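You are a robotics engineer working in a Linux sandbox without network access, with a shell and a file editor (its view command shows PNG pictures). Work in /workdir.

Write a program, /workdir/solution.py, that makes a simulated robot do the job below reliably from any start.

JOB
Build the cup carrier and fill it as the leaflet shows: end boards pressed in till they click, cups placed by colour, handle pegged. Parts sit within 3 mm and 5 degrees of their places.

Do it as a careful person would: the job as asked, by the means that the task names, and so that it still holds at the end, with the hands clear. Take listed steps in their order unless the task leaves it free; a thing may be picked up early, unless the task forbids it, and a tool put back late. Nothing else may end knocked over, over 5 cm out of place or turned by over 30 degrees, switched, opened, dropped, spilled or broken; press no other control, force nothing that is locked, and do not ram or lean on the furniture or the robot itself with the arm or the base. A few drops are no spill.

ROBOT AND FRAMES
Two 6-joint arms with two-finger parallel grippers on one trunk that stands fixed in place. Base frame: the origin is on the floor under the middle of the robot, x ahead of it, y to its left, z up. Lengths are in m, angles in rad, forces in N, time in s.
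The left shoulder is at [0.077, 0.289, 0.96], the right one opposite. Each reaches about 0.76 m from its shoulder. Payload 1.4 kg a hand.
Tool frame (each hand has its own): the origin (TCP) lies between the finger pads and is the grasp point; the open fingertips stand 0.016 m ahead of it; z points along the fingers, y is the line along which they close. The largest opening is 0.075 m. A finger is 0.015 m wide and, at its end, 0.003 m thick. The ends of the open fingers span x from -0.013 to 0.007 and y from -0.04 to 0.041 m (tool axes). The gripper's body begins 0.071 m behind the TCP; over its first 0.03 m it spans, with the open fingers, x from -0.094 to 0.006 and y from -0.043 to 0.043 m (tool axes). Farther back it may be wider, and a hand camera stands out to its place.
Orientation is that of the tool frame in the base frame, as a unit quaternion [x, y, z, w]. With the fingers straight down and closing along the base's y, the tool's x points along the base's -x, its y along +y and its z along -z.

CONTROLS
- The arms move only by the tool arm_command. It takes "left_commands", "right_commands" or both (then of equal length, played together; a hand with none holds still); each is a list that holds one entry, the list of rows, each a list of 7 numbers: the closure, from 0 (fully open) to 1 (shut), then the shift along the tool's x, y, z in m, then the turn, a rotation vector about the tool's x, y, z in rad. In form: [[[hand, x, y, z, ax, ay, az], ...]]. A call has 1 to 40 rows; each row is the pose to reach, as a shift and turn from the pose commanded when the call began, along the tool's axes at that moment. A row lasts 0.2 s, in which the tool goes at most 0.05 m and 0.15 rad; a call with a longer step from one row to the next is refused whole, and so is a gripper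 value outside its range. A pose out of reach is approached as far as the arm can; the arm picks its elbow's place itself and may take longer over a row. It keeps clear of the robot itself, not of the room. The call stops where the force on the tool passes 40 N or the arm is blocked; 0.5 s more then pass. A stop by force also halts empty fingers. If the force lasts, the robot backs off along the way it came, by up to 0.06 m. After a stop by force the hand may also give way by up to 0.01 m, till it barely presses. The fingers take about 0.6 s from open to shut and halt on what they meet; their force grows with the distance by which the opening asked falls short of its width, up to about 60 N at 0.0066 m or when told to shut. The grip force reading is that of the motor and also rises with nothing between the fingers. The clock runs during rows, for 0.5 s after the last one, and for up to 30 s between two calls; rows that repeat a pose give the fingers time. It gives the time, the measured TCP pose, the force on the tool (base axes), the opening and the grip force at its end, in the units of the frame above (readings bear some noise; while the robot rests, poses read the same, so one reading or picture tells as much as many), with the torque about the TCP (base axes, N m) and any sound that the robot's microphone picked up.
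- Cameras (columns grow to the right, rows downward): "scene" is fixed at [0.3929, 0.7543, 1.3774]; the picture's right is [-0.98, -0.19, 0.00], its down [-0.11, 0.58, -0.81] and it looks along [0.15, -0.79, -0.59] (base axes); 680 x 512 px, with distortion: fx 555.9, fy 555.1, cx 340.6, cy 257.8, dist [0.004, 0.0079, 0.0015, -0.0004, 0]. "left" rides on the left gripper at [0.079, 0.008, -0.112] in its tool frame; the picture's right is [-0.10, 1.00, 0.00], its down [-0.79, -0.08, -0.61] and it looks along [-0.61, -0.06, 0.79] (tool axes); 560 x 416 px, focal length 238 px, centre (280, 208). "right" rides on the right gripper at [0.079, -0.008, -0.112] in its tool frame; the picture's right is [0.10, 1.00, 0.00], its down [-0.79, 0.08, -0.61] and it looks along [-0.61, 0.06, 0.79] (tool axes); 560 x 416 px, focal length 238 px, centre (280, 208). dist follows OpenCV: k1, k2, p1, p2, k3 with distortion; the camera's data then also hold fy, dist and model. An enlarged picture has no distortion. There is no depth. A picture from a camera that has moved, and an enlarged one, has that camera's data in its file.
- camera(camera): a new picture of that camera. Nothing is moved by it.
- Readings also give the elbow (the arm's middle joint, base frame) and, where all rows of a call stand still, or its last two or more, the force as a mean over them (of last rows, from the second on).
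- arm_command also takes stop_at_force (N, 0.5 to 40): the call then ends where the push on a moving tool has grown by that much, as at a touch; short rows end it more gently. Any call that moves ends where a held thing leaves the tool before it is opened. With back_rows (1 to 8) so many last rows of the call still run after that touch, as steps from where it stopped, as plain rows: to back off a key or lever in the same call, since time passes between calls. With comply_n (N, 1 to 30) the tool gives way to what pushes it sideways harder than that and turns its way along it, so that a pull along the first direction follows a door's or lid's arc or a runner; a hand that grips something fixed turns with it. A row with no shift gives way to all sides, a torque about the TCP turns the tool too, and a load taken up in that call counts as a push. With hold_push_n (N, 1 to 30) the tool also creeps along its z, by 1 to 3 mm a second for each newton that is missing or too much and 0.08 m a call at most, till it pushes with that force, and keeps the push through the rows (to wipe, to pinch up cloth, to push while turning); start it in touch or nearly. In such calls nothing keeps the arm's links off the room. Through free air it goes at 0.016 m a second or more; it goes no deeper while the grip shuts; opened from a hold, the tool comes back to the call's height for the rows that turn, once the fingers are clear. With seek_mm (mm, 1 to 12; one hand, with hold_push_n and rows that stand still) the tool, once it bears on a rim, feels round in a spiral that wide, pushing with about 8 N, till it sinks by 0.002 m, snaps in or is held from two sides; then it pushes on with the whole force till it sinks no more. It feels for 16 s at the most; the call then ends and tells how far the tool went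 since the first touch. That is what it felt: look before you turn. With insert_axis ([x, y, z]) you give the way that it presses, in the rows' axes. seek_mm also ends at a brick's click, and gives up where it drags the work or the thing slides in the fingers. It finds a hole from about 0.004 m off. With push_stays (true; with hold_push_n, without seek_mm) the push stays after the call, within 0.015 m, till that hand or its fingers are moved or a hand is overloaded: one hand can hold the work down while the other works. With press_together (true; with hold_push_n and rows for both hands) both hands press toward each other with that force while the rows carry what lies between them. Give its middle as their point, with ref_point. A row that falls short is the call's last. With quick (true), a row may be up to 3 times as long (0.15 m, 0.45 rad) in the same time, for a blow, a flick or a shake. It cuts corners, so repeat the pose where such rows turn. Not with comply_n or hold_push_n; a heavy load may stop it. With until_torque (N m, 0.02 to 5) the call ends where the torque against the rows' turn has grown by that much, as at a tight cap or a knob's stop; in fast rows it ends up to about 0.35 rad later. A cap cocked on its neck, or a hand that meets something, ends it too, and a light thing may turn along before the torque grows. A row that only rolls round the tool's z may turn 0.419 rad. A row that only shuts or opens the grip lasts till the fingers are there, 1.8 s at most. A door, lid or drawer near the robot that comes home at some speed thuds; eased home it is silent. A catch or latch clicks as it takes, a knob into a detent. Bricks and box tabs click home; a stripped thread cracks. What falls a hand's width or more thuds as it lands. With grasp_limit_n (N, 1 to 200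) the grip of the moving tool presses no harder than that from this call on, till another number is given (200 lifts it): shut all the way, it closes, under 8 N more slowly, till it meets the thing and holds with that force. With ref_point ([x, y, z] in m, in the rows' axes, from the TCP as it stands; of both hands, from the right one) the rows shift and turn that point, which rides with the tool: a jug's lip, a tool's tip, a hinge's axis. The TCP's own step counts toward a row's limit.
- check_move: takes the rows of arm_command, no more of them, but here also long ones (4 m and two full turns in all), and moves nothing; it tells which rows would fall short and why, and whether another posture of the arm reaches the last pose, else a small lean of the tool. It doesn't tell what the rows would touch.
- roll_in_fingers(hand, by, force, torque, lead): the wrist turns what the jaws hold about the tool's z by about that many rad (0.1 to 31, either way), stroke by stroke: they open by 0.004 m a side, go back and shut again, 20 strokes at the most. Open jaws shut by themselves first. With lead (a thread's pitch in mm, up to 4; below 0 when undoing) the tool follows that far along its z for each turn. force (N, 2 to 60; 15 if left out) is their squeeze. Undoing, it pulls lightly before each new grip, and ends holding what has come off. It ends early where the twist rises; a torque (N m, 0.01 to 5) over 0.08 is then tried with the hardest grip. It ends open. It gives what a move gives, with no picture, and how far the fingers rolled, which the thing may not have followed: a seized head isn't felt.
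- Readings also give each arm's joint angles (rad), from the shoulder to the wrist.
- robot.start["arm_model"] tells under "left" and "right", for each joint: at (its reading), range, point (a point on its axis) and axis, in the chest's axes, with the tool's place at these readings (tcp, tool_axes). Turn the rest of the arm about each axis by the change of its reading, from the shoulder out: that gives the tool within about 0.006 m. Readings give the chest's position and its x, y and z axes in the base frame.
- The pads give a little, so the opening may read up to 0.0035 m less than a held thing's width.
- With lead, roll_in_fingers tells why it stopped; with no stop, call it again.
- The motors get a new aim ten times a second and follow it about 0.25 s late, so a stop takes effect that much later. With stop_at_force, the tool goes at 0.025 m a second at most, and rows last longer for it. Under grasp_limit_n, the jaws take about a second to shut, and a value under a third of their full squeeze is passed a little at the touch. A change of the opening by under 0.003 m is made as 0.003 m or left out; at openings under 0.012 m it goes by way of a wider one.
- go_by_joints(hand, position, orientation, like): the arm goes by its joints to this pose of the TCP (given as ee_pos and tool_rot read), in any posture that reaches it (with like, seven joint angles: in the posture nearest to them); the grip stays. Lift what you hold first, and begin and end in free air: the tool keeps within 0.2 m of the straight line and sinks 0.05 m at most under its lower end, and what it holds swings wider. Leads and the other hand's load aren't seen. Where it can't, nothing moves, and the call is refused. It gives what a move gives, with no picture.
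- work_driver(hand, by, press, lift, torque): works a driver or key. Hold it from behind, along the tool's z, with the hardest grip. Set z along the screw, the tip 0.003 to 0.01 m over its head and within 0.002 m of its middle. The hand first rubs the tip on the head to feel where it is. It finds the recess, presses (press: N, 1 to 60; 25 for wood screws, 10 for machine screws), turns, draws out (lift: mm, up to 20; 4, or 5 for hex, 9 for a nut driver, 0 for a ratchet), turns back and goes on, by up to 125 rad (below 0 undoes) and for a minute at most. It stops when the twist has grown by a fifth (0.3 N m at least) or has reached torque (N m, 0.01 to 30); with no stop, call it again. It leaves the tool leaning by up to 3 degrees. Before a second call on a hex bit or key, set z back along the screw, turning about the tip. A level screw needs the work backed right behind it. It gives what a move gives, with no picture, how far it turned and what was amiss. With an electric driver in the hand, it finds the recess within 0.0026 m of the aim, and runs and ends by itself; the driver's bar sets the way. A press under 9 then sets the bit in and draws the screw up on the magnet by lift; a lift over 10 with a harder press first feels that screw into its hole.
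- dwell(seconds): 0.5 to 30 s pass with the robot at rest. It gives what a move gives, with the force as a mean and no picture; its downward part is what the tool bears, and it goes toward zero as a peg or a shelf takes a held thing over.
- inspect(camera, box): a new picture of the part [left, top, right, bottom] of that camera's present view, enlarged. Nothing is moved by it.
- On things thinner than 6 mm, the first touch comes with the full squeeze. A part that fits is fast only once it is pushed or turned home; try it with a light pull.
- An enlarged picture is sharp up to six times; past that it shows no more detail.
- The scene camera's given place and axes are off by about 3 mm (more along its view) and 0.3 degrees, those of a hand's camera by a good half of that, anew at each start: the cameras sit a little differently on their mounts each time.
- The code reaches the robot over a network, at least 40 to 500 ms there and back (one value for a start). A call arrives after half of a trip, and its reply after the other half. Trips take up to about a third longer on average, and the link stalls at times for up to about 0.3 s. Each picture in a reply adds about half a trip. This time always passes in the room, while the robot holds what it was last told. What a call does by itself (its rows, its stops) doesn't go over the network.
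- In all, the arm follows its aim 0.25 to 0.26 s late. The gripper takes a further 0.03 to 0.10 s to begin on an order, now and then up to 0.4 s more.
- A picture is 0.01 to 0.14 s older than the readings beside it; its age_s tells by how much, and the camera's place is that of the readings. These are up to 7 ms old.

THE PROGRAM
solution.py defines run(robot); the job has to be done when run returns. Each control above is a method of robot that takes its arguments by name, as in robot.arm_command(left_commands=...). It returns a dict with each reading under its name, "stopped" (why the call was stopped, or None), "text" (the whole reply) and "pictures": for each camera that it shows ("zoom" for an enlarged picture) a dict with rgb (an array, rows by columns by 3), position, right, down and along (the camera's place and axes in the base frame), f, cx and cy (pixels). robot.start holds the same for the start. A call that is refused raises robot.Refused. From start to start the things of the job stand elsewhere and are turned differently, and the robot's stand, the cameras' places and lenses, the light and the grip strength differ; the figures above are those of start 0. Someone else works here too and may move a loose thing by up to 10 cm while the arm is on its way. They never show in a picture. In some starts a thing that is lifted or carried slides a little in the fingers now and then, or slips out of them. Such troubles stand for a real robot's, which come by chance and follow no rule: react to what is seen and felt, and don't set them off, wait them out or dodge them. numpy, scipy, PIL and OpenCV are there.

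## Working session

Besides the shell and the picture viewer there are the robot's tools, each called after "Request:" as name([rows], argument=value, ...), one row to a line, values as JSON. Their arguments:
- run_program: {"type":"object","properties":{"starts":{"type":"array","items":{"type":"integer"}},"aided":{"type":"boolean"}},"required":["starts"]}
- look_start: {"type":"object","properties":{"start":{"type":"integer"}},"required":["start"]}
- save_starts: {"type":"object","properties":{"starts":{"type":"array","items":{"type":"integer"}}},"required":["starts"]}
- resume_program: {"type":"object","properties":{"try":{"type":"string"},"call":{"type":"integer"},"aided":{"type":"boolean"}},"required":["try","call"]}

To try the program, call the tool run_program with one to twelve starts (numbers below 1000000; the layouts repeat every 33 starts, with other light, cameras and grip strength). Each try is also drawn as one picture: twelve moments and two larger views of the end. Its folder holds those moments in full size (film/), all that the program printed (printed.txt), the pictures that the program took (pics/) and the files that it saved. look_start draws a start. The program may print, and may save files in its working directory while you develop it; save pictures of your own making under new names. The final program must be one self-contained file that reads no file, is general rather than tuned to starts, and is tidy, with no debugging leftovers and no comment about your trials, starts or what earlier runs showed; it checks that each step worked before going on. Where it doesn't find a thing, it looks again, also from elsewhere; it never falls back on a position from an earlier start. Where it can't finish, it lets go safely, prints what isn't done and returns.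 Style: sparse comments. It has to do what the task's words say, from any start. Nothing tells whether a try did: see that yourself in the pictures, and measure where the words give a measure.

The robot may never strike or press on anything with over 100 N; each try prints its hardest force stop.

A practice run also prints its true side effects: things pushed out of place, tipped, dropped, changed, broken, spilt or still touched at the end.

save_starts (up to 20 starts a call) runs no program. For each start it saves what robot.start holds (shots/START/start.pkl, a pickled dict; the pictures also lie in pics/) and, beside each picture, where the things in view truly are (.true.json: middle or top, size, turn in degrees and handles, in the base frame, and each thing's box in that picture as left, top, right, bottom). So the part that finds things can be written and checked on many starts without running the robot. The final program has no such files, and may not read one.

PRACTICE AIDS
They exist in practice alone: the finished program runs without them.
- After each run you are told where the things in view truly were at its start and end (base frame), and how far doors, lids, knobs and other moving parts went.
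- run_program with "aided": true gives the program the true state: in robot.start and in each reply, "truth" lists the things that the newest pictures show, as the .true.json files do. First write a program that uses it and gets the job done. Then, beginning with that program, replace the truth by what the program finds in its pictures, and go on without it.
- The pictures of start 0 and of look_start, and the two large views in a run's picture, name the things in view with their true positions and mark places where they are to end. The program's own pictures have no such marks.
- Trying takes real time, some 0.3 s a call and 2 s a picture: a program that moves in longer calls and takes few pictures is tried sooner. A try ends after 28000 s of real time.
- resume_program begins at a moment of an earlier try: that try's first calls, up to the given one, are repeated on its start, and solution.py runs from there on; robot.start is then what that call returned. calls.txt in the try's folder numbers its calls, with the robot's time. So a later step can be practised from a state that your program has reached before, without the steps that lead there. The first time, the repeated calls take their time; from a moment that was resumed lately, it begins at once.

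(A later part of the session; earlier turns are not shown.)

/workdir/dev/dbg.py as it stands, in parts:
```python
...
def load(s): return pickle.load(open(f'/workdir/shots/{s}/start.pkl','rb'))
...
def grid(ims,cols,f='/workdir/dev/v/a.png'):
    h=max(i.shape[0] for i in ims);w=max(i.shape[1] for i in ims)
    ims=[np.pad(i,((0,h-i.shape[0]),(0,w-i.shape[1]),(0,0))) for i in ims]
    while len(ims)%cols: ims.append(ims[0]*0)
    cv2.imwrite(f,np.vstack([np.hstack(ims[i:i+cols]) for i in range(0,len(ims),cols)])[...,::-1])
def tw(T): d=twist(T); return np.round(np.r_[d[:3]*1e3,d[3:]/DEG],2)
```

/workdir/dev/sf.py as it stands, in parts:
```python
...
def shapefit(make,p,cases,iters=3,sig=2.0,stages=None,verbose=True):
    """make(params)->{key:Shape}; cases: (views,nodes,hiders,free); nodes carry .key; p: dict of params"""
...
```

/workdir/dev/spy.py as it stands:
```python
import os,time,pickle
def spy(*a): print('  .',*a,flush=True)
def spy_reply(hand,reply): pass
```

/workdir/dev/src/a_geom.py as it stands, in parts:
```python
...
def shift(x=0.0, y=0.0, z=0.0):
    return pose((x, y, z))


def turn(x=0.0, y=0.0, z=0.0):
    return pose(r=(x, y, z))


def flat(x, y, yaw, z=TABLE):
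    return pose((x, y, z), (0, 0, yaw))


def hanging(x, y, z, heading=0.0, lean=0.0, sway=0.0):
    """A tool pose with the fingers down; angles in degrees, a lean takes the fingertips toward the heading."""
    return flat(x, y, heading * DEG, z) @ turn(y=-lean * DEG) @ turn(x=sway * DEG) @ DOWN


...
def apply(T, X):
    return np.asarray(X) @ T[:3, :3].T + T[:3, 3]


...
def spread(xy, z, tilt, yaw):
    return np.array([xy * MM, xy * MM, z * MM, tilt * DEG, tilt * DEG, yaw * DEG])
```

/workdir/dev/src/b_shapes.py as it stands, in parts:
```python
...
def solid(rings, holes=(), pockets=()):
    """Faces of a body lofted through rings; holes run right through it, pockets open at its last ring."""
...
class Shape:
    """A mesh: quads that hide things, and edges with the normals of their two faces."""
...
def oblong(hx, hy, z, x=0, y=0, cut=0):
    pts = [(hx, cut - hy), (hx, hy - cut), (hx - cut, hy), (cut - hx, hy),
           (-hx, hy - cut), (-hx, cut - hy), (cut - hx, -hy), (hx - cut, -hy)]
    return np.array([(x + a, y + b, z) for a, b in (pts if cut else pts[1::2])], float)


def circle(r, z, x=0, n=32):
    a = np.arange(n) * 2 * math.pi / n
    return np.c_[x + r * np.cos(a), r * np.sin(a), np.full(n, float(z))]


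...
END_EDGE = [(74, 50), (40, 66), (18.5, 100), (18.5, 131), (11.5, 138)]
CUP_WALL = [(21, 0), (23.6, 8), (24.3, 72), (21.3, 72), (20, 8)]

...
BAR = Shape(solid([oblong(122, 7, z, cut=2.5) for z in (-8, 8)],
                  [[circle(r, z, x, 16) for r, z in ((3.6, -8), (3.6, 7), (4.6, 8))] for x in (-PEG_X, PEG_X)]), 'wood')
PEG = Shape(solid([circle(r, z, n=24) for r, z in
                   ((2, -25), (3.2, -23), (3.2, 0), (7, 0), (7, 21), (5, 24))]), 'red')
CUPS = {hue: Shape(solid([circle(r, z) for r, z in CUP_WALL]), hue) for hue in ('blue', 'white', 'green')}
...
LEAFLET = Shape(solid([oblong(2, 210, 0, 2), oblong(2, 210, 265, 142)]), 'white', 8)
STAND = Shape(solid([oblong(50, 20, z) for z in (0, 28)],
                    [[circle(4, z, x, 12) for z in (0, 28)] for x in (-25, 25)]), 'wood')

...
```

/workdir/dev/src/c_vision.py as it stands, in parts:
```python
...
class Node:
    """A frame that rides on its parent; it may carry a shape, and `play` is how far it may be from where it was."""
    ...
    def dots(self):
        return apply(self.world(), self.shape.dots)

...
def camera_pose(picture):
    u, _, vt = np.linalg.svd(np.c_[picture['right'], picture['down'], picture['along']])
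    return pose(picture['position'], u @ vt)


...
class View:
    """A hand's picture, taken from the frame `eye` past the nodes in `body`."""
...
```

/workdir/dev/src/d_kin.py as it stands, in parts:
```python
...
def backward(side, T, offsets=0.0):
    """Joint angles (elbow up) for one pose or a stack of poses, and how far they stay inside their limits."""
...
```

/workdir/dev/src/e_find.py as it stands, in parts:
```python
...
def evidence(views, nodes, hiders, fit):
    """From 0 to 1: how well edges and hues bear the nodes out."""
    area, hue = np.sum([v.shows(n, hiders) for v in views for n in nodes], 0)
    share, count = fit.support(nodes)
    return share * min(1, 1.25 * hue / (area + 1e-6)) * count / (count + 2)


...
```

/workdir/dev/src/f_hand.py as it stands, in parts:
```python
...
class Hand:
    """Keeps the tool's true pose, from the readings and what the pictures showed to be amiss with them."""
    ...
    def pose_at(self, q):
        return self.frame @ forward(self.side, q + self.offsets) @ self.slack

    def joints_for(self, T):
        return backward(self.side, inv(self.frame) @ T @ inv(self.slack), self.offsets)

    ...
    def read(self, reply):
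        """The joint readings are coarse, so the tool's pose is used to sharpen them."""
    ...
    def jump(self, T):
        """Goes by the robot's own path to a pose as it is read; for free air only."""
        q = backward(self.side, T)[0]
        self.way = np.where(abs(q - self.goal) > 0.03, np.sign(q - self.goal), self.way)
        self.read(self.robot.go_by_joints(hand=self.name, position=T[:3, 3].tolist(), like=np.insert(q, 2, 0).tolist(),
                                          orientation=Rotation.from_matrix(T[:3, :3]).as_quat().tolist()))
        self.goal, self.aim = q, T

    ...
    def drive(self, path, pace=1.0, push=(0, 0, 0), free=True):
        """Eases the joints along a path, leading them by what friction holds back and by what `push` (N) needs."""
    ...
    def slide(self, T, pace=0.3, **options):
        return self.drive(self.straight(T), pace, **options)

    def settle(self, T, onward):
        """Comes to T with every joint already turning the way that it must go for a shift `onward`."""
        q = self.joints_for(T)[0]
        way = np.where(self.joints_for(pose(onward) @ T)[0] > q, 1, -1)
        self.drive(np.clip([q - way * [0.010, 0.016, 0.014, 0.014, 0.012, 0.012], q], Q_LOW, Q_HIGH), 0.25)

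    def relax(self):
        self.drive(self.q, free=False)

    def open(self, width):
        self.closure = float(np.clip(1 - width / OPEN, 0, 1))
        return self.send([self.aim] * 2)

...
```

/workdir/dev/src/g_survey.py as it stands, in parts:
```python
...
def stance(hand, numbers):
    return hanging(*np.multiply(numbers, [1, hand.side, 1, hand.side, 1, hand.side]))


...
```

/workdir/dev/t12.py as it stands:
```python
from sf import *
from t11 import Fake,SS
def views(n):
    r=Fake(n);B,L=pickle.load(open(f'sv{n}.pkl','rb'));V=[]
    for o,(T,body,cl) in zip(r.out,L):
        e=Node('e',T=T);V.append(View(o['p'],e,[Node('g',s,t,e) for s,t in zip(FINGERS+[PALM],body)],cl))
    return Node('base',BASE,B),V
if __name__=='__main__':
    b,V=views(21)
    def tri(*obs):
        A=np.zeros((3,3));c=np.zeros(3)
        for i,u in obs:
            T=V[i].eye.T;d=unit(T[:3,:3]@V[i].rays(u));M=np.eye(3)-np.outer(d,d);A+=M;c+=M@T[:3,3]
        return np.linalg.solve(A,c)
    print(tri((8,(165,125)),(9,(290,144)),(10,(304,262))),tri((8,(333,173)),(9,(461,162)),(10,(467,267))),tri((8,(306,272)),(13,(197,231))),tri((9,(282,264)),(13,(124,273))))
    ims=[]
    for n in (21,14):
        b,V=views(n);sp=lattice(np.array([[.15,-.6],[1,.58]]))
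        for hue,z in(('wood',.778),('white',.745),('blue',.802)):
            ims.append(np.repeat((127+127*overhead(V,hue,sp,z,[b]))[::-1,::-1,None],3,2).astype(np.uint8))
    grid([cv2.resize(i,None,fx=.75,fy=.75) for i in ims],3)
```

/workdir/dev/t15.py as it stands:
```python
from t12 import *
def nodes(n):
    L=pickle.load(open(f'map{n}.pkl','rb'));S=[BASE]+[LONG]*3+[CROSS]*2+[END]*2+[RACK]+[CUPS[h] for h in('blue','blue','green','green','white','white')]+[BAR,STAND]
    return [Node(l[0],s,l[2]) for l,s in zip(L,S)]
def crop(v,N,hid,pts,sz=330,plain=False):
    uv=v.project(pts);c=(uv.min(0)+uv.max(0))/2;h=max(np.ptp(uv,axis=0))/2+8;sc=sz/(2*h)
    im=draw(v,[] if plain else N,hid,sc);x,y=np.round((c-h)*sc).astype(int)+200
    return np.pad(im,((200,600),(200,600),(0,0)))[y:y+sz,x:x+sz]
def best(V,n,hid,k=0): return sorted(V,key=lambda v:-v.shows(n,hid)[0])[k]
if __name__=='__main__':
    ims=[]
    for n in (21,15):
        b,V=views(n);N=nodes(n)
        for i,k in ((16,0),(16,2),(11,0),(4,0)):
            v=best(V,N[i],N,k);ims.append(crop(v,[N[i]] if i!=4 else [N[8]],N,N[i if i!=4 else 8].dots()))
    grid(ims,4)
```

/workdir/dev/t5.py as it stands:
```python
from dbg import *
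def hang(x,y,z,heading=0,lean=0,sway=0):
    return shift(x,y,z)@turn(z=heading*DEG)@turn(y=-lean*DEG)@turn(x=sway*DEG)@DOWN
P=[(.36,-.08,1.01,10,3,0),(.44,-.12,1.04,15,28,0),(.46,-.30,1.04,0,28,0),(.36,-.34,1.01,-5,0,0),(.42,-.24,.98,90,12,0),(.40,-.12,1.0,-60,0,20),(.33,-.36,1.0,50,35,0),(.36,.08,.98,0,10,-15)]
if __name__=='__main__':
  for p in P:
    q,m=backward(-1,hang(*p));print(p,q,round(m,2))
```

```bash
cd /workdir/dev; cat ../runs/006_start0/solution.py; cat > t17.py <<'E'
from dbg import *
ims=[]
for s in (0,16,23):
    z=pickle.load(open(f'../runs/006_start{s}/z.pkl','rb'))
    print(type(z),len(z))
    it=z.items() if isinstance(z,dict) else enumerate(z)
    for k,v in it: print(k,type(v),[ (a if not isinstance(a,dict) else a.get('name')) for a in v] if isinstance(v,(tuple,list)) else list(v)[:5])
    break
E
python t17.py
```

```text
import numpy as np, cv2, pickle, os, sys, time
def run(robot):
    T=robot.start['truth']; out=[]
    p=robot.start['pictures']['scene']
    def proj(X):
        d=np.array(X)-p['position']; z=d@p['along']
        return np.array([p['f']*(d@p['right'])/z+p['cx'],p['f']*(d@p['down'])/z+p['cy']]),z
    done=set()
    for t in T[::-1]:
        if t['name'] in done and t['name']!='handle peg' or t['name']=='cross slat': continue
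        done.add(t['name'])
        c,z=proj(t['centre']); w=max(max(t['size'])*0.62*p['f']/z,56); h=w*0.75
        b=[int(max(c[0]-w,0)),int(max(c[1]-h,0)),int(min(c[0]+w,680)),int(min(c[1]+h,512))]
        r=robot.inspect(camera='scene',box=b)
        out.append((t,r['pictures']['zoom']))
    print(T[0])
    pickle.dump(out,open('z.pkl','wb'))
<class 'list'> 7
0 <class 'tuple'> ['end board', None]
1 <class 'tuple'> ['handle peg', None]
2 <class 'tuple'> ['handle peg', None]
3 <class 'tuple'> ['handle bar', None]
4 <class 'tuple'> ['tall tea cup', None]
5 <class 'tuple'> ['long slat', None]
6 <class 'tuple'> ['carrier base', None]
```

```bash
cd /workdir/dev; cat > t17.py <<'E'
from dbg import *
ims=[]
for s in (0,16,23):
    z=pickle.load(open(f'../runs/006_start{s}/z.pkl','rb'))
    for t,p in z:
        im=(255*(p['rgb']/255.)**.7).astype(np.uint8);h,w=im.shape[:2]
        if t['name']=='handle peg': ims.append(cv2.resize(im[h//2-120:h//2+120,w//2-150:w//2+150],(400,320),interpolation=cv2.INTER_CUBIC));print(t['centre'],t['yaw'],t['tilt'])
        if t['name']=='handle bar': ims.append(cv2.resize(im,(400,320),interpolation=cv2.INTER_AREA))
grid(ims,3)
E
python t17.py
```

```text
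[0.496, -0.498, 0.737] -126.0 90
[0.379, -0.417, 0.737] 164.0 90
[0.555, -0.41, 0.737] 2.0 90
[0.396, -0.433, 0.761] -33.0 0
[0.579, -0.422, 0.737] 81.0 90
[0.328, -0.433, 0.737] 101.0 90
```

View /workdir/dev/v/a.png

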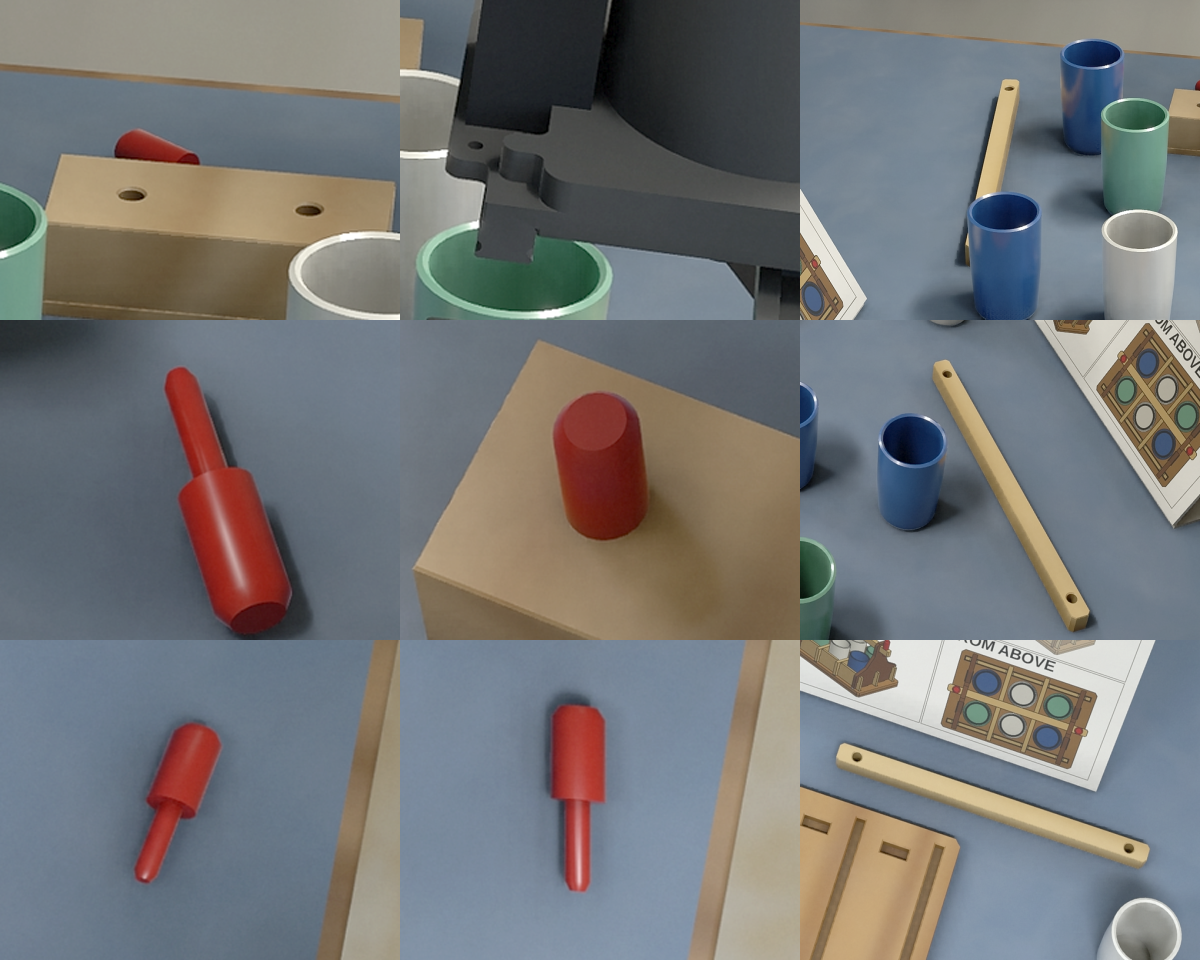

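```bash
cd /workdir/dev; cat > t18.py <<'E'
from sf import *
from t15 import crop
def make(p):
    S={'peg':Shape(solid([circle(r,z,n=24) for r,z in((p['rt'],p['zt']),(p['rs'],p['zs']),(p['rs'],0),(p['rh'],0),(p['rh'],p['zh']),(p['ru'],p['zu']))]),'red'),
    'bar':Shape(solid([oblong(122,p['by'],z,cut=p['bc']) for z in (-8, p['bz'])],[[circle(r, z, x, 16) for r, z in ((p['bi'], -8), (p['bi'], p['bz']-1), (p['br'], p['bz']))] for x in (-p['bh'], p['bh'])]), 'wood')}
    for h in CUPS:S[h]=Shape(solid([circle(r,z) for r,z in[(p['r0'],0),(p['r1'],8),(p['rm'],36),(p['r2'],p['ch']),(p['r3'],p['ch']),(18,8)]]),h)
    return S
p=dict(rt=2,zt=-24,rs=3,zs=-21.5,rh=7,zh=22.5,ru=5,zu=25,by=7,bz=8,bc=2.5,bi=3.3,br=4.2,bh=107,r0=18.5,r1=21.5,rm=23.5,r2=24.3,r3=21.3,ch=72)
cases=[];S=make(p)
for s in (0,16,23):
    for t,pic in pickle.load(open(f'../runs/006_start{s}/z.pkl','rb')):
        im=np.log(pic['rgb']+14.).reshape(-1,3);cl=np.median(im[(im[:,2]>im[:,0]+.1)],0).astype(np.float32) if (im[:,2]>im[:,0]+.1).any() else np.median(im,0).astype(np.float32)
        v=View(pic,Node('e',T=camera_pose(pic)),cloth=cl);C=[]
        if t['name']=='handle peg' and s and t['tilt']:
            for y in np.arange(0,360,15): 
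                f=Node('f',T=flat(*t['centre'][:2],y*DEG));C.append((f,Node('peg',S['peg'],shift(z=.007)@turn(y=math.pi/2),f)))
        if t['name']=='handle bar' and s:
            f=Node('f',T=flat(*t['centre'][:2],t['yaw']*DEG));C.append((f,Node('bar',S['bar'],shift(z=.008),f)))
        if t['name']=='tall tea cup':
            for h in CUPS:
                f=Node('f',T=flat(*t['centre'][:2],0));C.append((f,Node(h,S[h],parent=f)))
        R=[]
        for f,n in C:
            n.key=n.name
            fit=Fit([v],[n],[n],{f:spread(8,.3,.1,8)},[(60,5,25,8),(25,3,8,4)]+COARSE);R.append((evidence([v],[n],[n],fit),f,n))
        if R:
            e,f,n=max(R,key=lambda r:r[0]);print(s,n.name,round(e,2))
            if e>.2: cases.append(([v],[n],[n],{f:spread(8,.3,.1,8)}))
p=shapefit(make,p,cases,4,stages=COARSE)
grid([crop(c[0][0],c[1],c[2],c[1][0].dots(),300) for c in cases],4)
E
OMP_NUM_THREADS=1 python t18.py
```

```text
0 blue 0.49
16 peg 0.79
16 bar 0.85
16 blue 0.7
23 peg 0.67
23 peg 0.67
23 bar 0.83
23 blue 0.64
sup 0.743 {'rt': 1.76, 'zt': -23.85, 'rs': 2.93, 'zs': -21.47, 'rh': 6.84, 'zh': 22.49, 'ru': 4.92, 'zu': 25.05, 'by': 6.97, 'bz': 6.84, 'bc': 2.48, 'bi': 3.46, 'br': 3.91, 'bh': 106.81, 'r0': 18.59, 'r1': 21.65, 'rm': 23.64, 'r2': 24.47, 'r3': 21.25, 'ch': 71.92}
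sup 0.787 {'rt': 1.73, 'zt': -23.85, 'rs': 2.94, 'zs': -21.47, 'rh': 6.67, 'zh': 22.5, 'ru': 4.9, 'zu': 25.16, 'by': 6.99, 'bz': 6.97, 'bc': 2.54, 'bi': 3.31, 'br': 3.5, 'bh': 106.67, 'r0': 18.58, 'r1': 21.82, 'rm': 23.63, 'r2': 24.48, 'r3': 21.26, 'ch': 71.98}
  sd {'rt': 0.52, 'zt': 0.41, 'rs': 0.06, 'zs': 0.82, 'rh': 0.05, 'zh': 0.19, 'ru': 0.14, 'zu': 0.16, 'by': 0.04, 'bz': 0.2, 'bc': 0.18, 'bi': 0.33, 'br': 0.15, 'bh': 0.19, 'r0': 0.3, 'r1': 0.13, 'rm': 0.1, 'r2': 0.05, 'r3': 0.05, 'ch': 0.32}
```

View /workdir/dev/v/a.png

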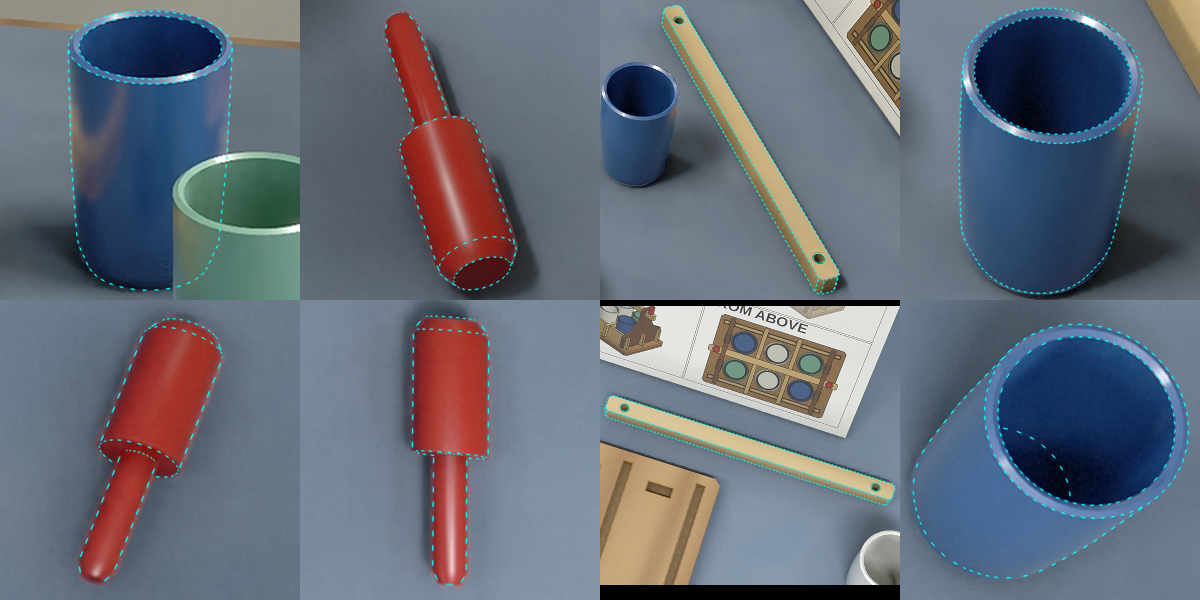

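```bash
cd /workdir/dev; python - <<'E'
import re
s=open('t18.py').read()
s=s.replace("[oblong(122,p['by'],z,cut=p['bc']) for z in (-8, p['bz'])]","[oblong(122-b,p['by']-b,z,cut=p['bc']) for z,b in ((-8,p['bb']),(-8+p['bb'],0),(p['bz']-p['bb'],0), (p['bz'],p['bb']))]").replace("by=7,bz=8,","by=7,bb=.7,bz=8,")
open('t18.py','w').write(s)
s=open('src/b_shapes.py').read()
s=s.replace("CUP_WALL = [(21, 0), (23.6, 8), (24.3, 72), (21.3, 72), (20, 8)]","CUP_WALL = [(18.6, 0), (21.7, 8), (23.5, 36), (24.4, 72), (21.3, 72), (0.1, 8)]")
s=s.replace("((2, -25), (3.2, -23), (3.2, 0), (7, 0), (7, 21), (5, 24))","((1.8, -24), (3, -21.5), (3, 0), (6.8, 0), (6.8, 22.5), (4.9, 25))")
s=s.replace("""solid([oblong(50, 20, z) for z in (0, 28)],
                    [[circle(4, z, x, 12) for z in (0, 28)] for x in (-25, 25)])""","""solid([oblong(50, 22, z) for z in (0, 30)],
                    [[circle(3.5, z, x, 12) for z in (0, 30)] for x in (-25, 25)])""")
open('src/b_shapes.py','w').write(s)
E
OMP_NUM_THREADS=1 python t18.py | tail -2; cat k.py; cat ../runs/011_start1/calls.txt | tail -5; tail -12 ../runs/011_start1/printed.txt
```

```text
sup 0.787 {'rt': 1.73, 'zt': -23.85, 'rs': 2.94, 'zs': -21.47, 'rh': 6.67, 'zh': 22.5, 'ru': 4.9, 'zu': 25.16, 'by': 7.0, 'bb': 0.02, 'bz': 6.95, 'bc': 2.55, 'bi': 3.27, 'br': 3.53, 'bh': 106.61, 'r0': 18.58, 'r1': 21.82, 'rm': 23.63, 'r2': 24.48, 'r3': 21.26, 'ch': 71.98}
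  sd {'rt': 0.52, 'zt': 0.41, 'rs': 0.06, 'zs': 0.82, 'rh': 0.05, 'zh': 0.19, 'ru': 0.14, 'zu': 0.16, 'by': 0.04, 'bb': 0.05, 'bz': 0.17, 'bc': 0.17, 'bi': 0.33, 'br': 0.15, 'bh': 0.19, 'r0': 0.3, 'r1': 0.13, 'rm': 0.1, 'r2': 0.05, 'r3': 0.05, 'ch': 0.32}
import numpy as np
from scipy.spatial.transform import Rotation as Rot
np.set_printoptions(precision=4,suppress=True,linewidth=170)
def pose(p=(0,0,0),r=None):
    T=np.eye(4);T[:3,3]=p
    if r is not None:T[:3,:3]=r if np.ndim(r)==2 else Rot.from_rotvec(r).as_matrix()
    return T
inv=np.linalg.inv
def rv(T): return Rot.from_matrix(T[:3,:3]).as_rotvec()
def log(T): return np.r_[T[:3,3],rv(T)]
DOWN=np.diag([-1.,1,-1])
class Kin:
    def __init__(s,side):
        g=1 if side=='left' else -1; y=.3*g
        s.P=np.array([[.06,y,.96],[.08,y,.96],[.08,y,1.224],[.325,y,1.284],[.325,y,1.21],[.325,y,1.21]])
        s.A=np.array([[0,0,-g],[0,1,0],[0,1,0],[0,1,0],[g,0,0],[0,0,g]],float)
        s.q0=np.array([0,0,np.pi/2,np.pi/2,np.pi/2,0]); s.T0=pose([.281,y,1.0437],DOWN)
        s.lo=np.array([-2.583,-1.536,.035,-1.536,.035,-2.059]);s.hi=np.array([3.019,2.059,3.054,1.536,3.107,2.059])
    def fk(s,q,jac=False):
        T=np.eye(4);Z=[];O=[]
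        for p,a,d in zip(s.P,s.A,q-s.q0):
            Z.append(T[:3,:3]@a);O.append(T[:3,:3]@p+T[:3,3])
            R=Rot.from_rotvec(a*d).as_matrix();T=T@pose(p-R@p,R)
        T=T@s.T0
        if not jac:return T
        Z=np.array(Z);return T,np.r_[np.cross(Z,T[:3,3]-np.array(O)).T,Z.T]
    def ik(s,T,q):
        q=np.array(q,float)
        for i in range(30):
            F,J=s.fk(q,True);e=np.r_[T[:3,3]-F[:3,3],rv(T@inv(F))]
            if np.abs(e).max()<1e-7:break
            d=np.linalg.solve(J.T@J+1e-6*np.eye(6),J.T@e);q+=d*min(1,.4/np.abs(d).max())
        return q
def readT(r,h): return pose(r[h+'_ee_pos'],Rot.from_quat(r[h+'_tool_rot']).as_matrix())
def readq(r,h): return np.delete(r[h+'_joint angles'],2)
class Arm:
    def __init__(s,robot,h):
        s.robot=robot;s.h=h;s.k=Kin(h);s.r=robot.start;s.cmd=readT(s.r,h);s.g=0
    def go(s,T):
        s.r=s.robot.go_by_joints(hand=s.h,position=T[:3,3].tolist(),orientation=Rot.from_matrix(T[:3,:3]).as_quat().tolist());s.cmd=T.copy();return s.r
    def rows(s,Ts,g=None,**k):
        if g is not None:s.g=g
        rows=[[float(s.g)]+log(inv(s.cmd)@T).tolist() for T in Ts]
        s.r=s.robot.arm_command(**{s.h+'_commands':[rows]},**k);s.cmd=Ts[-1].copy()
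        if s.r['stopped']:print('stopped',s.r['stopped'])
        return s.r
    def line(s,T,g=None,step=.03,turn=.1,hold=0,**k):
        d=log(inv(s.cmd)@T);n=int(max(np.linalg.norm(d[:3])/step,np.linalg.norm(d[3:])/turn))+1
        return s.rows([s.cmd@pose(d[:3]*i/n,d[3:]*i/n) for i in range(1,n+1)]+[T]*hold,g,**k)
def down(p,yaw=0,lean=0): return pose(p,Rot.from_rotvec([0,0,yaw]).as_matrix()@Rot.from_rotvec([0,-lean,0]).as_matrix()@DOWN)
def proj(p,X):
    d=X-p['position']; x=d@p['right'];y=d@p['down'];z=d@p['along']
    return np.stack([p['f']*x/z+p['cx'],p.get('fy',p['f'])*y/z+p['cy']],-1)
def zoom(robot,cam,p,X,w):
    c=proj(p,np.array(X));z=(X-p['position'])@p['along'];H,W=p['rgb'].shape[:2];w=max(w*p['f']/z/2,W/12);h=w*H/W
    return robot.inspect(camera=cam,box=[int(max(c[0]-w,0)),int(max(c[1]-h,0)),int(min(c[0]+w,W)),int(min(c[1]+h,H))])['pictures']['zoom']
50 60.6 s go_by_joints
51 62.7 s arm_command
52 65.0 s arm_command
53 69.2 s arm_command
54 71.2 s arm_command
left hand out of reach, approached as far as the arm can: row 17 (row 17: the arm can't take that pose from this posture; short by 0.007 m and 0.0 rad)
right_ee_pos: [0.279, -0.4806, 1.0006]
right_tool_rot: [0.002, 1.0, -0.005, -0.002]
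right_ft_force: [0.0, 1.1, -0.3]
right_ft_torque: [-0.04, 0.02, -0.02]
right_grip_width: 0.0749
right_gripper_force: 0.0
right_joint angles: [-0.597, 0.178, 0.0, 1.55, 1.41, 1.581, -0.593]
right_elbow: [0.1151, -0.338, 1.2202]
left joints allow a turn about the tool's z of: [0.0, -1.222]
chest position: [-0.0002, 0.0002, 0.96]
chest axes: [[1.0, 0.0, 0.0], [0.0, 1.0, 0.0], [0.0, 0.0, 1.0]]
```

```bash
cd /workdir/dev; python - <<'E'
s=open('src/b_shapes.py').read()
s=s.replace("((3.6, -8), (3.6, 7), (4.6, 8))","((3.3, -8), (3.3, 7.5), (3.8, 8))")
open('src/b_shapes.py','w').write(s)
E
cat > ../solution.py <<'E'
import sys; sys.path.insert(0,'/workdir/dev')
from dbg import *
import dbg
LOG=[]
def rec(hand,reply): LOG.append((hand.name,hand.aim.copy(),{k:v for k,v in reply.items() if k not in('pictures','truth')}))
dbg.spy_reply=rec
def run(robot):
    H=[Hand(robot,'left',1),Hand(robot,'right',-1)]
    t=[t for t in robot.start['truth'] if t['name']=='carrier base'][0];B=flat(*t['centre'][:2],t['yaw']*DEG)
    for h in H: h.jump(stance(h,PARKED))
    for h in H:
        for lean,hd in((12,-40*h.side),):
            p=apply(B,[0,.031*h.side,.014]);T=hanging(p[0],p[1],p[2],hd,lean)@shift(z=-.016)
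            h.open(0);h.drive([h.joints_for(shift(z=.12)@T)[0]]);print(h.name,'far',tw(inv(h.pose_at(h.goal))@h.tool.T))
            h.slide(shift(z=.03)@T);print('slide',tw(inv(h.pose_at(h.goal))@h.tool.T))
            for k in range(4):
                h.settle(shift(.002*k,-.001*k,.02)@T,-EZ*.01);print('settle',tw(inv(h.pose_at(h.goal))@h.tool.T),robot.dwell(seconds=.5)['time_s'])
            h.slide(shift(z=.012)@T,.15);print('down',tw(inv(h.pose_at(h.goal))@h.tool.T))
            try:
                h.slide(shift(z=-.008)@T,.15,free=False);T=h.tool.T.copy();h.relax()
                for f in (0,5,10,20,30,40,50):
                    h.drive([h.goal],push=-EZ*f,free=False);r=robot.dwell(seconds=1);rec(h,r);h.read(r)
                    print(f,r.get(h.name+'_mean force'),((h.tool.T[:3,3]-T[:3,3])*1e3).round(1),((backward(h.side,h.aim)[0]-h.q)*1e3).round(0),(h.aim[:3,3]-h.tool.T[:3,3]).round(3))
            except Stopped as e: print(e,LOG[-1][2]['text'][:400])
            h.drive([h.goal],free=False)
            h.slide(shift(z=.12)@T)
        h.jump(stance(h,PARKED))
    pickle.dump(LOG,open('z.pkl','wb'))
E
```

```text
(no output)
```

Request:
run_program(starts=[1,14], aided=true)

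```text
start 1: the program ran to its end; ended at 134 s after 62 calls; force stops 2, the hardest at 42 N; side effects: none; picture: runs/012_start1/film.png
truly, at the start (base frame, m): carrier base middle [0.449, -0.005, 0.737], turned 9.0 degrees; long slat middle [0.536, 0.221, 0.761], turned -21.0 degrees; long slat middle [0.523, 0.188, 0.761], turned -21.0 degrees; long slat middle [0.51, 0.154, 0.761], turned -21.0 degrees; cross slat middle [0.562, 0.289, 0.757], turned -111.0 degrees; cross slat middle [0.549, 0.255, 0.757], turned -111.0 degrees; tall tea cup middle [0.388, -0.175, 0.766], turned 101.0 degrees; tall tea cup middle [0.407, -0.3, 0.766], turned -160.0 degrees; tall tea cup middle [0.363, -0.426, 0.766], turned 133.0 degrees; tall tea cup middle [0.469, -0.153, 0.766], turned -124.0 degrees; tall tea cup middle [0.581, -0.162, 0.766], turned -103.0 degrees; tall tea cup middle [0.524, -0.273, 0.766], turned -42.0 degrees; handle bar middle [0.631, -0.345, 0.738], turned -85.0 degrees; handle peg middle [0.405, -0.5, 0.737], turned 46.0 degrees; handle peg middle [0.457, -0.372, 0.737], turned 55.0 degrees; end board middle [0.588, 0.356, 0.805], turned -111.0 degrees
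truly, at the end (base frame, m): carrier base middle [0.449, -0.005, 0.737], turned 9.0 degrees; long slat middle [0.536, 0.221, 0.761], turned -21.0 degrees; long slat middle [0.523, 0.188, 0.761], turned -21.0 degrees; long slat middle [0.51, 0.154, 0.761], turned -21.0 degrees; cross slat middle [0.562, 0.289, 0.757], turned -111.0 degrees; cross slat middle [0.549, 0.255, 0.757], turned -111.0 degrees; tall tea cup middle [0.388, -0.175, 0.766], turned 101.0 degrees; tall tea cup middle [0.407, -0.3, 0.766], turned -160.0 degrees; tall tea cup middle [0.363, -0.426, 0.766], turned 133.0 degrees; tall tea cup middle [0.469, -0.153, 0.766], turned -124.0 degrees; tall tea cup middle [0.581, -0.162, 0.766], turned -103.0 degrees; tall tea cup middle [0.524, -0.273, 0.766], turned -42.0 degrees; handle bar middle [0.631, -0.345, 0.738], turned -85.0 degrees; handle peg middle [0.405, -0.5, 0.737], turned 46.0 degrees; handle peg middle [0.457, -0.372, 0.737], turned 55.0 degrees; end board middle [0.588, 0.356, 0.805], turned -111.0 degrees
.12, 1.87] [-2.1  1.2 -1.6] [ 5.  7.  4.  6. -5. -6.] [-0.005  0.    -0.004]
10 [1.88, -0.85, 7.39] [-2.5  1.4 -2.2] [ 4. 35. 17.  9. -7. -6.] [-0.014  0.007 -0.019]
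20 [0.91, -0.18, 15.8] [-3.4  2.  -3.2] [ 4. 90. 42. 13. -9. -3.] [-0.033  0.021 -0.047]
30 [-1.24, 0.8, 25.06] [-4.3  3.  -4.7] [  2. 144.  70.  16. -13.  -2.] [-0.054  0.035 -0.072]
40 [-0.12, -0.18, 34.08] [ -7.9   6.  -11.5] [  2. 186.  97.  14. -16.  -2.] [-0.074  0.049 -0.089]
the left arm was stopped: stopped in row 6 (left hand): the force on the tool passed its limit at 42 N (the readings are from after the stop); the commanded pose is now the measured one time_s: 59.9
left_ee_pos: [0.4403, 0.029, 0.7604]
left_tool_rot: [0.346, 0.933, -0.03, 0.097]
left_ft_force: [1.1, -0.3, 2.3]
left_ft_torque: [-0.04, -0.02, 0.02]
left_grip_width: 0.0
left_gripper_force: 0.0
left_joint angles: [0.625, 0.948, 0.0, 1.311, 0.681, 1.566, -0.084]
left_elbow: [0.2498, 0.163, 1.1139]
right_ee_pos: [0.2803, -0.4825, 1.0004]
right_tool_rot: [-0.001, 1.0, -0.004, 0.001]
rig
right far [ 2.89 -1.9   1.96  0.06  0.22  0.22]
slide [4.59 1.   1.35 0.02 0.76 0.14]
settle [ 2.09 -0.4   1.96  0.28  0.26 -0.47] 83.0
settle [ 0.47 -1.24  0.41  0.06 -0.11 -0.17] 86.7
settle [1.81 0.34 2.29 0.28 0.16 0.02] 90.3
settle [-0.53  0.98 -0.02  0.02 -0.12 -0.05] 94.0
down [ 3.71 -2.4   2.95  0.28  0.65 -0.13]
0 [1.15, 0.67, -0.48] [ 1.  -1.1 -0. ] [  7. -12. -18.   8.   1.   2.] [0.004 0.006 0.01 ]
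5 [0.23, 0.25, 2.63] [ 0.5 -1.  -1.4] [ 6. 14. -5. 13.  1.  4.] [-0.005 -0.    -0.005]
10 [-0.06, -0.25, 6.99] [-0.2 -0.9 -2.5] [ 5. 40. 10. 15.  1.  3.] [-0.014 -0.007 -0.02 ]
20 [-0.35, -0.25, 16.73] [-1.1 -0.6 -4.2] [ 3. 93. 39. 21. -1.  3.] [-0.034 -0.021 -0.048]
30 [0.4, 0.37, 26.11] [-2.8 -3.1 -7.7] [  5. 144.  64.  25.  -2.   3.] [-0.055 -0.034 -0.071]
40 [0.17, 0.93, 33.87] [ -5.9  -3.8 -14. ] [  3. 191.  85.  37.  -3.   3.] [-0.076 -0.049 -0.09 ]
the right arm was stopped: stopped in row 7 (right hand): the force on the tool passed its limit at 41 N (the readings are from after the stop); the commanded pose is now the measured one time_s: 125.3
left_ee_pos: [0.2813, 0.4819, 0.9982]
left_tool_rot: [-0.001, 1.0, 0.005, -0.004]
left_ft_force: [-0.2, 0.9, 1.1]
left_ft_torque: [0.01, -0.03, 0.02]
left_grip_width: 0.0
left_gripper_force: 0.0
left_joint angles: [-0.595, 0.192, 0.0, 1.543, 1.407, 1.583, -0.593]
left_elbow: [0.1179, 0.339, 1.2191]
right_ee_pos: [0.454, -0.039, 0.7625]
right_tool_rot: [-0.344, 0.932, 0.026, 0.107]
ri

start 14: the program ran to its end; ended at 114 s after 62 calls; force stops 2, the hardest at 42 N; side effects: none; picture: runs/012_start14/film.png
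truly, at the start (base frame, m): carrier base middle [0.365, 0.032, 0.737], turned -45.0 degrees; long slat middle [0.336, 0.288, 0.761], turned 3.0 degrees; long slat middle [0.338, 0.252, 0.761], turned 3.0 degrees; long slat middle [0.339, 0.216, 0.761], turned 3.0 degrees; cross slat middle [0.332, 0.36, 0.757], turned -87.0 degrees; cross slat middle [0.334, 0.324, 0.757], turned -87.0 degrees; tall tea cup middle [0.317, -0.166, 0.766], turned -15.0 degrees; tall tea cup middle [0.33, -0.239, 0.766], turned -92.0 degrees; tall tea cup middle [0.238, -0.181, 0.766], turned 62.0 degrees; tall tea cup middle [0.465, -0.147, 0.766], turned 2.0 degrees; tall tea cup middle [0.395, -0.157, 0.766], turned -13.0 degrees; tall tea cup middle [0.471, -0.237, 0.766], turned 4.0 degrees; handle bar middle [0.623, -0.246, 0.738], turned 68.0 degrees; handle peg middle [0.297, -0.383, 0.737], turned -13.0 degrees; handle peg middle [0.485, -0.362, 0.737], turned 43.0 degrees; end board middle [0.329, 0.432, 0.805], turned -87.0 degrees
truly, at the end (base frame, m): carrier base middle [0.365, 0.032, 0.737], turned -45.0 degrees; long slat middle [0.336, 0.288, 0.761], turned 3.0 degrees; long slat middle [0.338, 0.252, 0.761], turned 3.0 degrees; long slat middle [0.339, 0.216, 0.761], turned 3.0 degrees; cross slat middle [0.332, 0.36, 0.757], turned -87.0 degrees; cross slat middle [0.334, 0.324, 0.757], turned -87.0 degrees; tall tea cup middle [0.317, -0.166, 0.766], turned -15.0 degrees; tall tea cup middle [0.33, -0.239, 0.766], turned -92.0 degrees; tall tea cup middle [0.238, -0.181, 0.766], turned 62.0 degrees; tall tea cup middle [0.465, -0.147, 0.766], turned 2.0 degrees; tall tea cup middle [0.395, -0.157, 0.766], turned -13.0 degrees; tall tea cup middle [0.471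, -0.237, 0.766], turned 4.0 degrees; handle bar middle [0.623, -0.246, 0.738], turned 68.0 degrees; handle peg middle [0.297, -0.383, 0.737], turned -13.0 degrees; handle peg middle [0.485, -0.362, 0.737], turned 43.0 degrees; end board middle [0.329, 0.432, 0.805], turned -87.0 degrees
6  0.6 -1.3] [ 7.  8.  5.  1. -4.  6.] [-0.005 -0.001 -0.004]
10 [0.95, -0.09, 7.17] [-2.8  1.  -1.7] [ 7. 32. 15.  4. -4.  6.] [-0.013  0.006 -0.015]
20 [0.96, -0.06, 17.06] [-3.7  1.5 -3. ] [ 5. 78. 40.  7. -8.  6.] [-0.03   0.019 -0.035]
30 [0.11, 0.69, 25.9] [-6.   3.2 -4.9] [  4. 124.  60.   9. -10.   5.] [-0.047  0.031 -0.053]
40 [-0.03, 0.33, 33.81] [-8.2  5.  -9.5] [  4. 160.  87.  10. -10.   7.] [-0.064  0.044 -0.066]
the left arm was stopped: stopped in row 5 (left hand): the force on the tool passed its limit at 42 N (the readings are from after the stop); the commanded pose is now the measured one time_s: 50.8
left_ee_pos: [0.3808, 0.056, 0.7604]
left_tool_rot: [0.343, 0.934, -0.034, 0.091]
left_ft_force: [0.3, -0.5, 0.3]
left_ft_torque: [-0.07, -0.01, -0.02]
left_grip_width: 0.0
left_gripper_force: 0.0
left_joint angles: [0.651, 0.737, 0.0, 1.716, 0.494, 1.56, -0.051]
left_elbow: [0.2169, 0.1801, 1.1562]
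right_ee_pos: [0.2815, -0.4822, 0.9983]
right_tool_rot: [0.002, 1.0, -0.006, -0.002]
r
right far [ 1.19 -4.86  5.24  0.58  0.49  0.28]
slide [ 2.1  -1.36  2.9   0.51  0.35  0.18]
settle [ 1.18 -3.38  1.79  0.07 -0.04  0.08] 72.1
settle [-0.39 -1.53 -0.19 -0.04 -0.1   0.14] 75.0
settle [-1.46 -0.91 -0.1   0.18 -0.28 -0.21] 77.8
settle [ 1.81 -0.26  1.36  0.01  0.43  0.19] 80.7
down [-0.43 -3.   -0.43 -0.    0.28 -0.14]
0 [-0.28, -0.44, 0.24] [-0.   0.8 -0. ] [ 13. -15.  -7.   3.   3.  11.] [-0.001  0.007  0.008]
5 [-0.73, -0.55, 4.66] [ 0.3  0.  -1.5] [14.  6.  6.  8.  3. 12.] [-0.008 -0.    -0.004]
10 [-0.9, -1.16, 8.75] [-0.4  0.1 -2.2] [12. 29. 20.  8.  2. 12.] [-0.015 -0.008 -0.015]
20 [-0.18, 0.19, 18.27] [-1.  -0.6 -3.8] [11. 75. 45. 14. -1. 10.] [-0.029 -0.025 -0.037]
30 [-0.89, 0.19, 27.38] [-3.1 -2.5 -6.5] [  9. 120.  69.  16.  -6.  10.] [-0.043 -0.041 -0.055]
40 [-0.77, 1.37, 35.32] [ -4.6  -4.9 -12. ] [  8. 157.  94.  22. -11.   9.] [-0.059 -0.058 -0.068]
the right arm was stopped: stopped in row 5 (right hand): the force on the tool passed its limit at 40 N (the readings are from after the stop); the commanded pose is now the measured one time_s: 106.8
left_ee_pos: [0.2817, 0.4818, 0.9984]
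left_tool_rot: [-0.003, 1.0, 0.002, 0.0]
left_ft_force: [0.1, 1.0, 0.4]
left_ft_torque: [0.0, 0.05, 0.03]
left_grip_width: 0.0
left_gripper_force: 0.0
left_joint angles: [-0.599, 0.19, 0.0, 1.545, 1.405, 1.574, -0.593]
left_elbow: [0.1179, 0.339, 1.2189]
right_ee_pos: [0.3422, 0.0083, 0.7623]
right_tool_rot: [-0.338, 0.935, 0.022, 0.107]
right_ft
```

```bash
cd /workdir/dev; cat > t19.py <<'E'
from dbg import *
for s in (1,14):
    L=pickle.load(open(f'../runs/012_start{s}/z.pkl','rb'));last=None
    for name,aim,r in L:
        side=1 if name=='left' else -1
        h=Hand.__new__(Hand);h.name=name;h.side=side;h.way=np.zeros(6);h.refresh=lambda:0;h.read(r)
        c=backward(side,aim)[0]
        if last is not None and abs(r[name+'_ft_force'][2])<3 and name=='right': print(name[0],r['time_s'],'dcmd',((c-last)*1e3).round(),'err',((c-h.q)*1e3).round(1))
        last=c
E
python t19.py; sed -n 1,40p ../runs/010_start1/solution.py
```

```text
r 69.8 dcmd [-1214.  -604.   479.   350.    23.  -528.] err [ 2.  -0.3  2.2  4.8 -6.5  3.8]
r 75.7 dcmd [1196.  647. -494. -363.  -31.  502.] err [  7.2  16.6 -27.9   4.4  -8.7   6.7]
r 79.6 dcmd [   3.   94.  220. -286.   -0.    0.] err [  4.   15.2  -2.8  -2.8 -10.5   2.7]
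r 81.6 dcmd [-13.  17.   5. -30.   0. -14.] err [ -4.3  13.6  -6.    3.3 -14.1   0.8]
r 85.3 dcmd [ -5.   4. -13.   7.  -4.   0.] err [ -1.6  16.3  -9.4   7.6 -12.1   3. ]
r 89.0 dcmd [ -3.   6. -13.   8.  -1.  -1.] err [ -4.7  14.4 -16.   13.2 -17.7  -1.5]
r 92.6 dcmd [ -5.   4. -14.   9.  -4.  -5.] err [ -6.   15.5 -13.3  12.4 -15.9  -1.8]
r 95.9 dcmd [ 26.  -3.  34. -33.  28.  20.] err [  8.8   6.8 -17.2  10.8   2.7  12.1]
r 99.8 dcmd [ -3. -53.  -8.  19.   5. -16.] err [  5.2 -10.9 -16.3   7.4   0.4   3. ]
r 101.3 dcmd [ 0.  0. -0.  0.  0.  0.] err [  5.2 -10.5 -16.7   7.7   0.4   3. ]
r 103.2 dcmd [0. 0. 0. 0. 0. 0.] err [  5.1 -10.3 -16.9   8.4   0.1   2.9]
r 105.1 dcmd [-0. 28. 15.  2. -0.  0.] err [ 4.5 15.9 -3.8 13.1  0.   4.5]
r 106.9 dcmd [0. 0. 0. 0. 0. 0.] err [ 4.5 15.7 -3.8 13.2  0.   4.5]
r 125.3 dcmd [ 0. 57. 30.  4. -1.  0.] err [  3.3 272.6 122.1  40.4 -12.6   4. ]
r 126.8 dcmd [   2. -284. -137.  -34.   21.   -5.] err [  2.9 -12.7  -7.5  -2.3   3.4  -0.3]
r 131.6 dcmd [ -16. -136. -253.  393.  -42.   17.] err [ -5.2 -45.3 -15.    7.9  -5.9   8.4]
r 59.6 dcmd [-1237.  -341.    33.   525.    20.  -553.] err [ -2.8  -5.7  -0.3   9.9 -12.1  -6.1]
r 65.6 dcmd [1433.  407.  -91. -525.   36.  734.] err [ 11.2  -0.4 -11.7  -0.6   0.7   9.1]
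r 69.2 dcmd [   5.  124.  185. -294.   -4.    2.] err [ 7.8 -2.6  5.5 -0.5 -4.3  4.4]
r 71.0 dcmd [-15.  16.   9. -29. -14. -16.] err [ 4.4  0.4 -3.4  8.9 -7.9 -0.4]
r 73.9 dcmd [ -1.   2. -10.   8.  -1.  -1.] err [ 5.6  1.8 -1.   6.8 -6.7 -1.1]
r 76.8 dcmd [-3.  3. -5.  3. -0. -4.] err [  4.6   1.2   1.3   8.8 -10.8   2.7]
r 79.6 dcmd [-5.  2. -3.  3. -3. -2.] err [ 5.1 -3.2  0.9  4.3 -8.6 -1.8]
r 82.2 dcmd [ 23.   8.  19. -30.  18.  23.] err [15.  -3.9  7.8 -3.6  5.7 17.2]
r 85.6 dcmd [  1. -38. -24.  34.   4.   4.] err [ 10.1 -12.   -7.3   3.6   0.7  10.2]
r 86.8 dcmd [0. 0. 0. 0. 0. 0.] err [ 10.6 -13.4  -5.5   2.2   2.5  10.3]
r 88.4 dcmd [0. 0. 0. 0. 0. 0.] err [ 10.6 -13.4  -5.9   3.4   2.5  10.3]
r 106.8 dcmd [ 0. 50. 27.  4.  0.  0.] err [  5.  230.5 128.6  23.4 -24.3   8.3]
r 108.0 dcmd [   7. -241. -139.  -17.   28.    5.] err [  3.4 -10.2  -7.5  -1.1   2.9   6.5]
r 112.7 dcmd [ -19. -195. -196.  386.  -44.  -21.] err [ -5.2 -35.8 -15.3   9.    2.9  -2. ]
import sys; sys.path.insert(0,'/workdir/dev')
from t3 import *
def run(robot):
    h,side='left',1
    a=k.Arm(robot,h);k.Arm(robot,'right').go(k.down([.25,-.5,1.0]))
    T=k.down([.44,.05,.85],-.3,.25);a.go(shift(z=.05)@T);a.line(T);q0=backward(side,T)[0]
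    log_=[]
    def rec(tag):
        q=qread(side,a.r,h);log_.append((tag,(q-q0)*1e3,tw(inv(T)@forward(side,q))))
    for i in range(8): a.rows([T]*2);rec('zero')
    for i in range(10): a.rows([T@shift(z=1e-4*(i%2))]);rec('tiny')
    for i in range(10): a.rows([T@shift(z=1e-4*(i%2))]*5);rec('tiny5')
    band=np.array([5,18,13,6,6,8])*1e-3
    for name,n,rep,top,bot in (('dith10',10,1,2.5,.7),('dith8x2',8,2,2,.7),('dith16',16,1,2.5,.5),('dith16x2',16,2,1.8,.6)):
        for i in range(8):
            a.rows([forward(side,q0+band*np.array([1,1,-1,1,1,1])*s*(-1)**j) for j,s in enumerate(np.linspace(top,bot,n)) for _ in range(rep)]+[T]);rec(name)
    for name,kw,n in (('down2',{},2),('down8',{},8),('downF',{'stop_at_force':30},4)):
        for i in range(8):
            a.rows([T@shift(z=-.012)]*2);a.rows([T@shift(z=-.012*(1-j/n)) for j in range(1,n+1)],**kw);rec(name)
    pickle.dump(log_,open('z.pkl','wb'))
```

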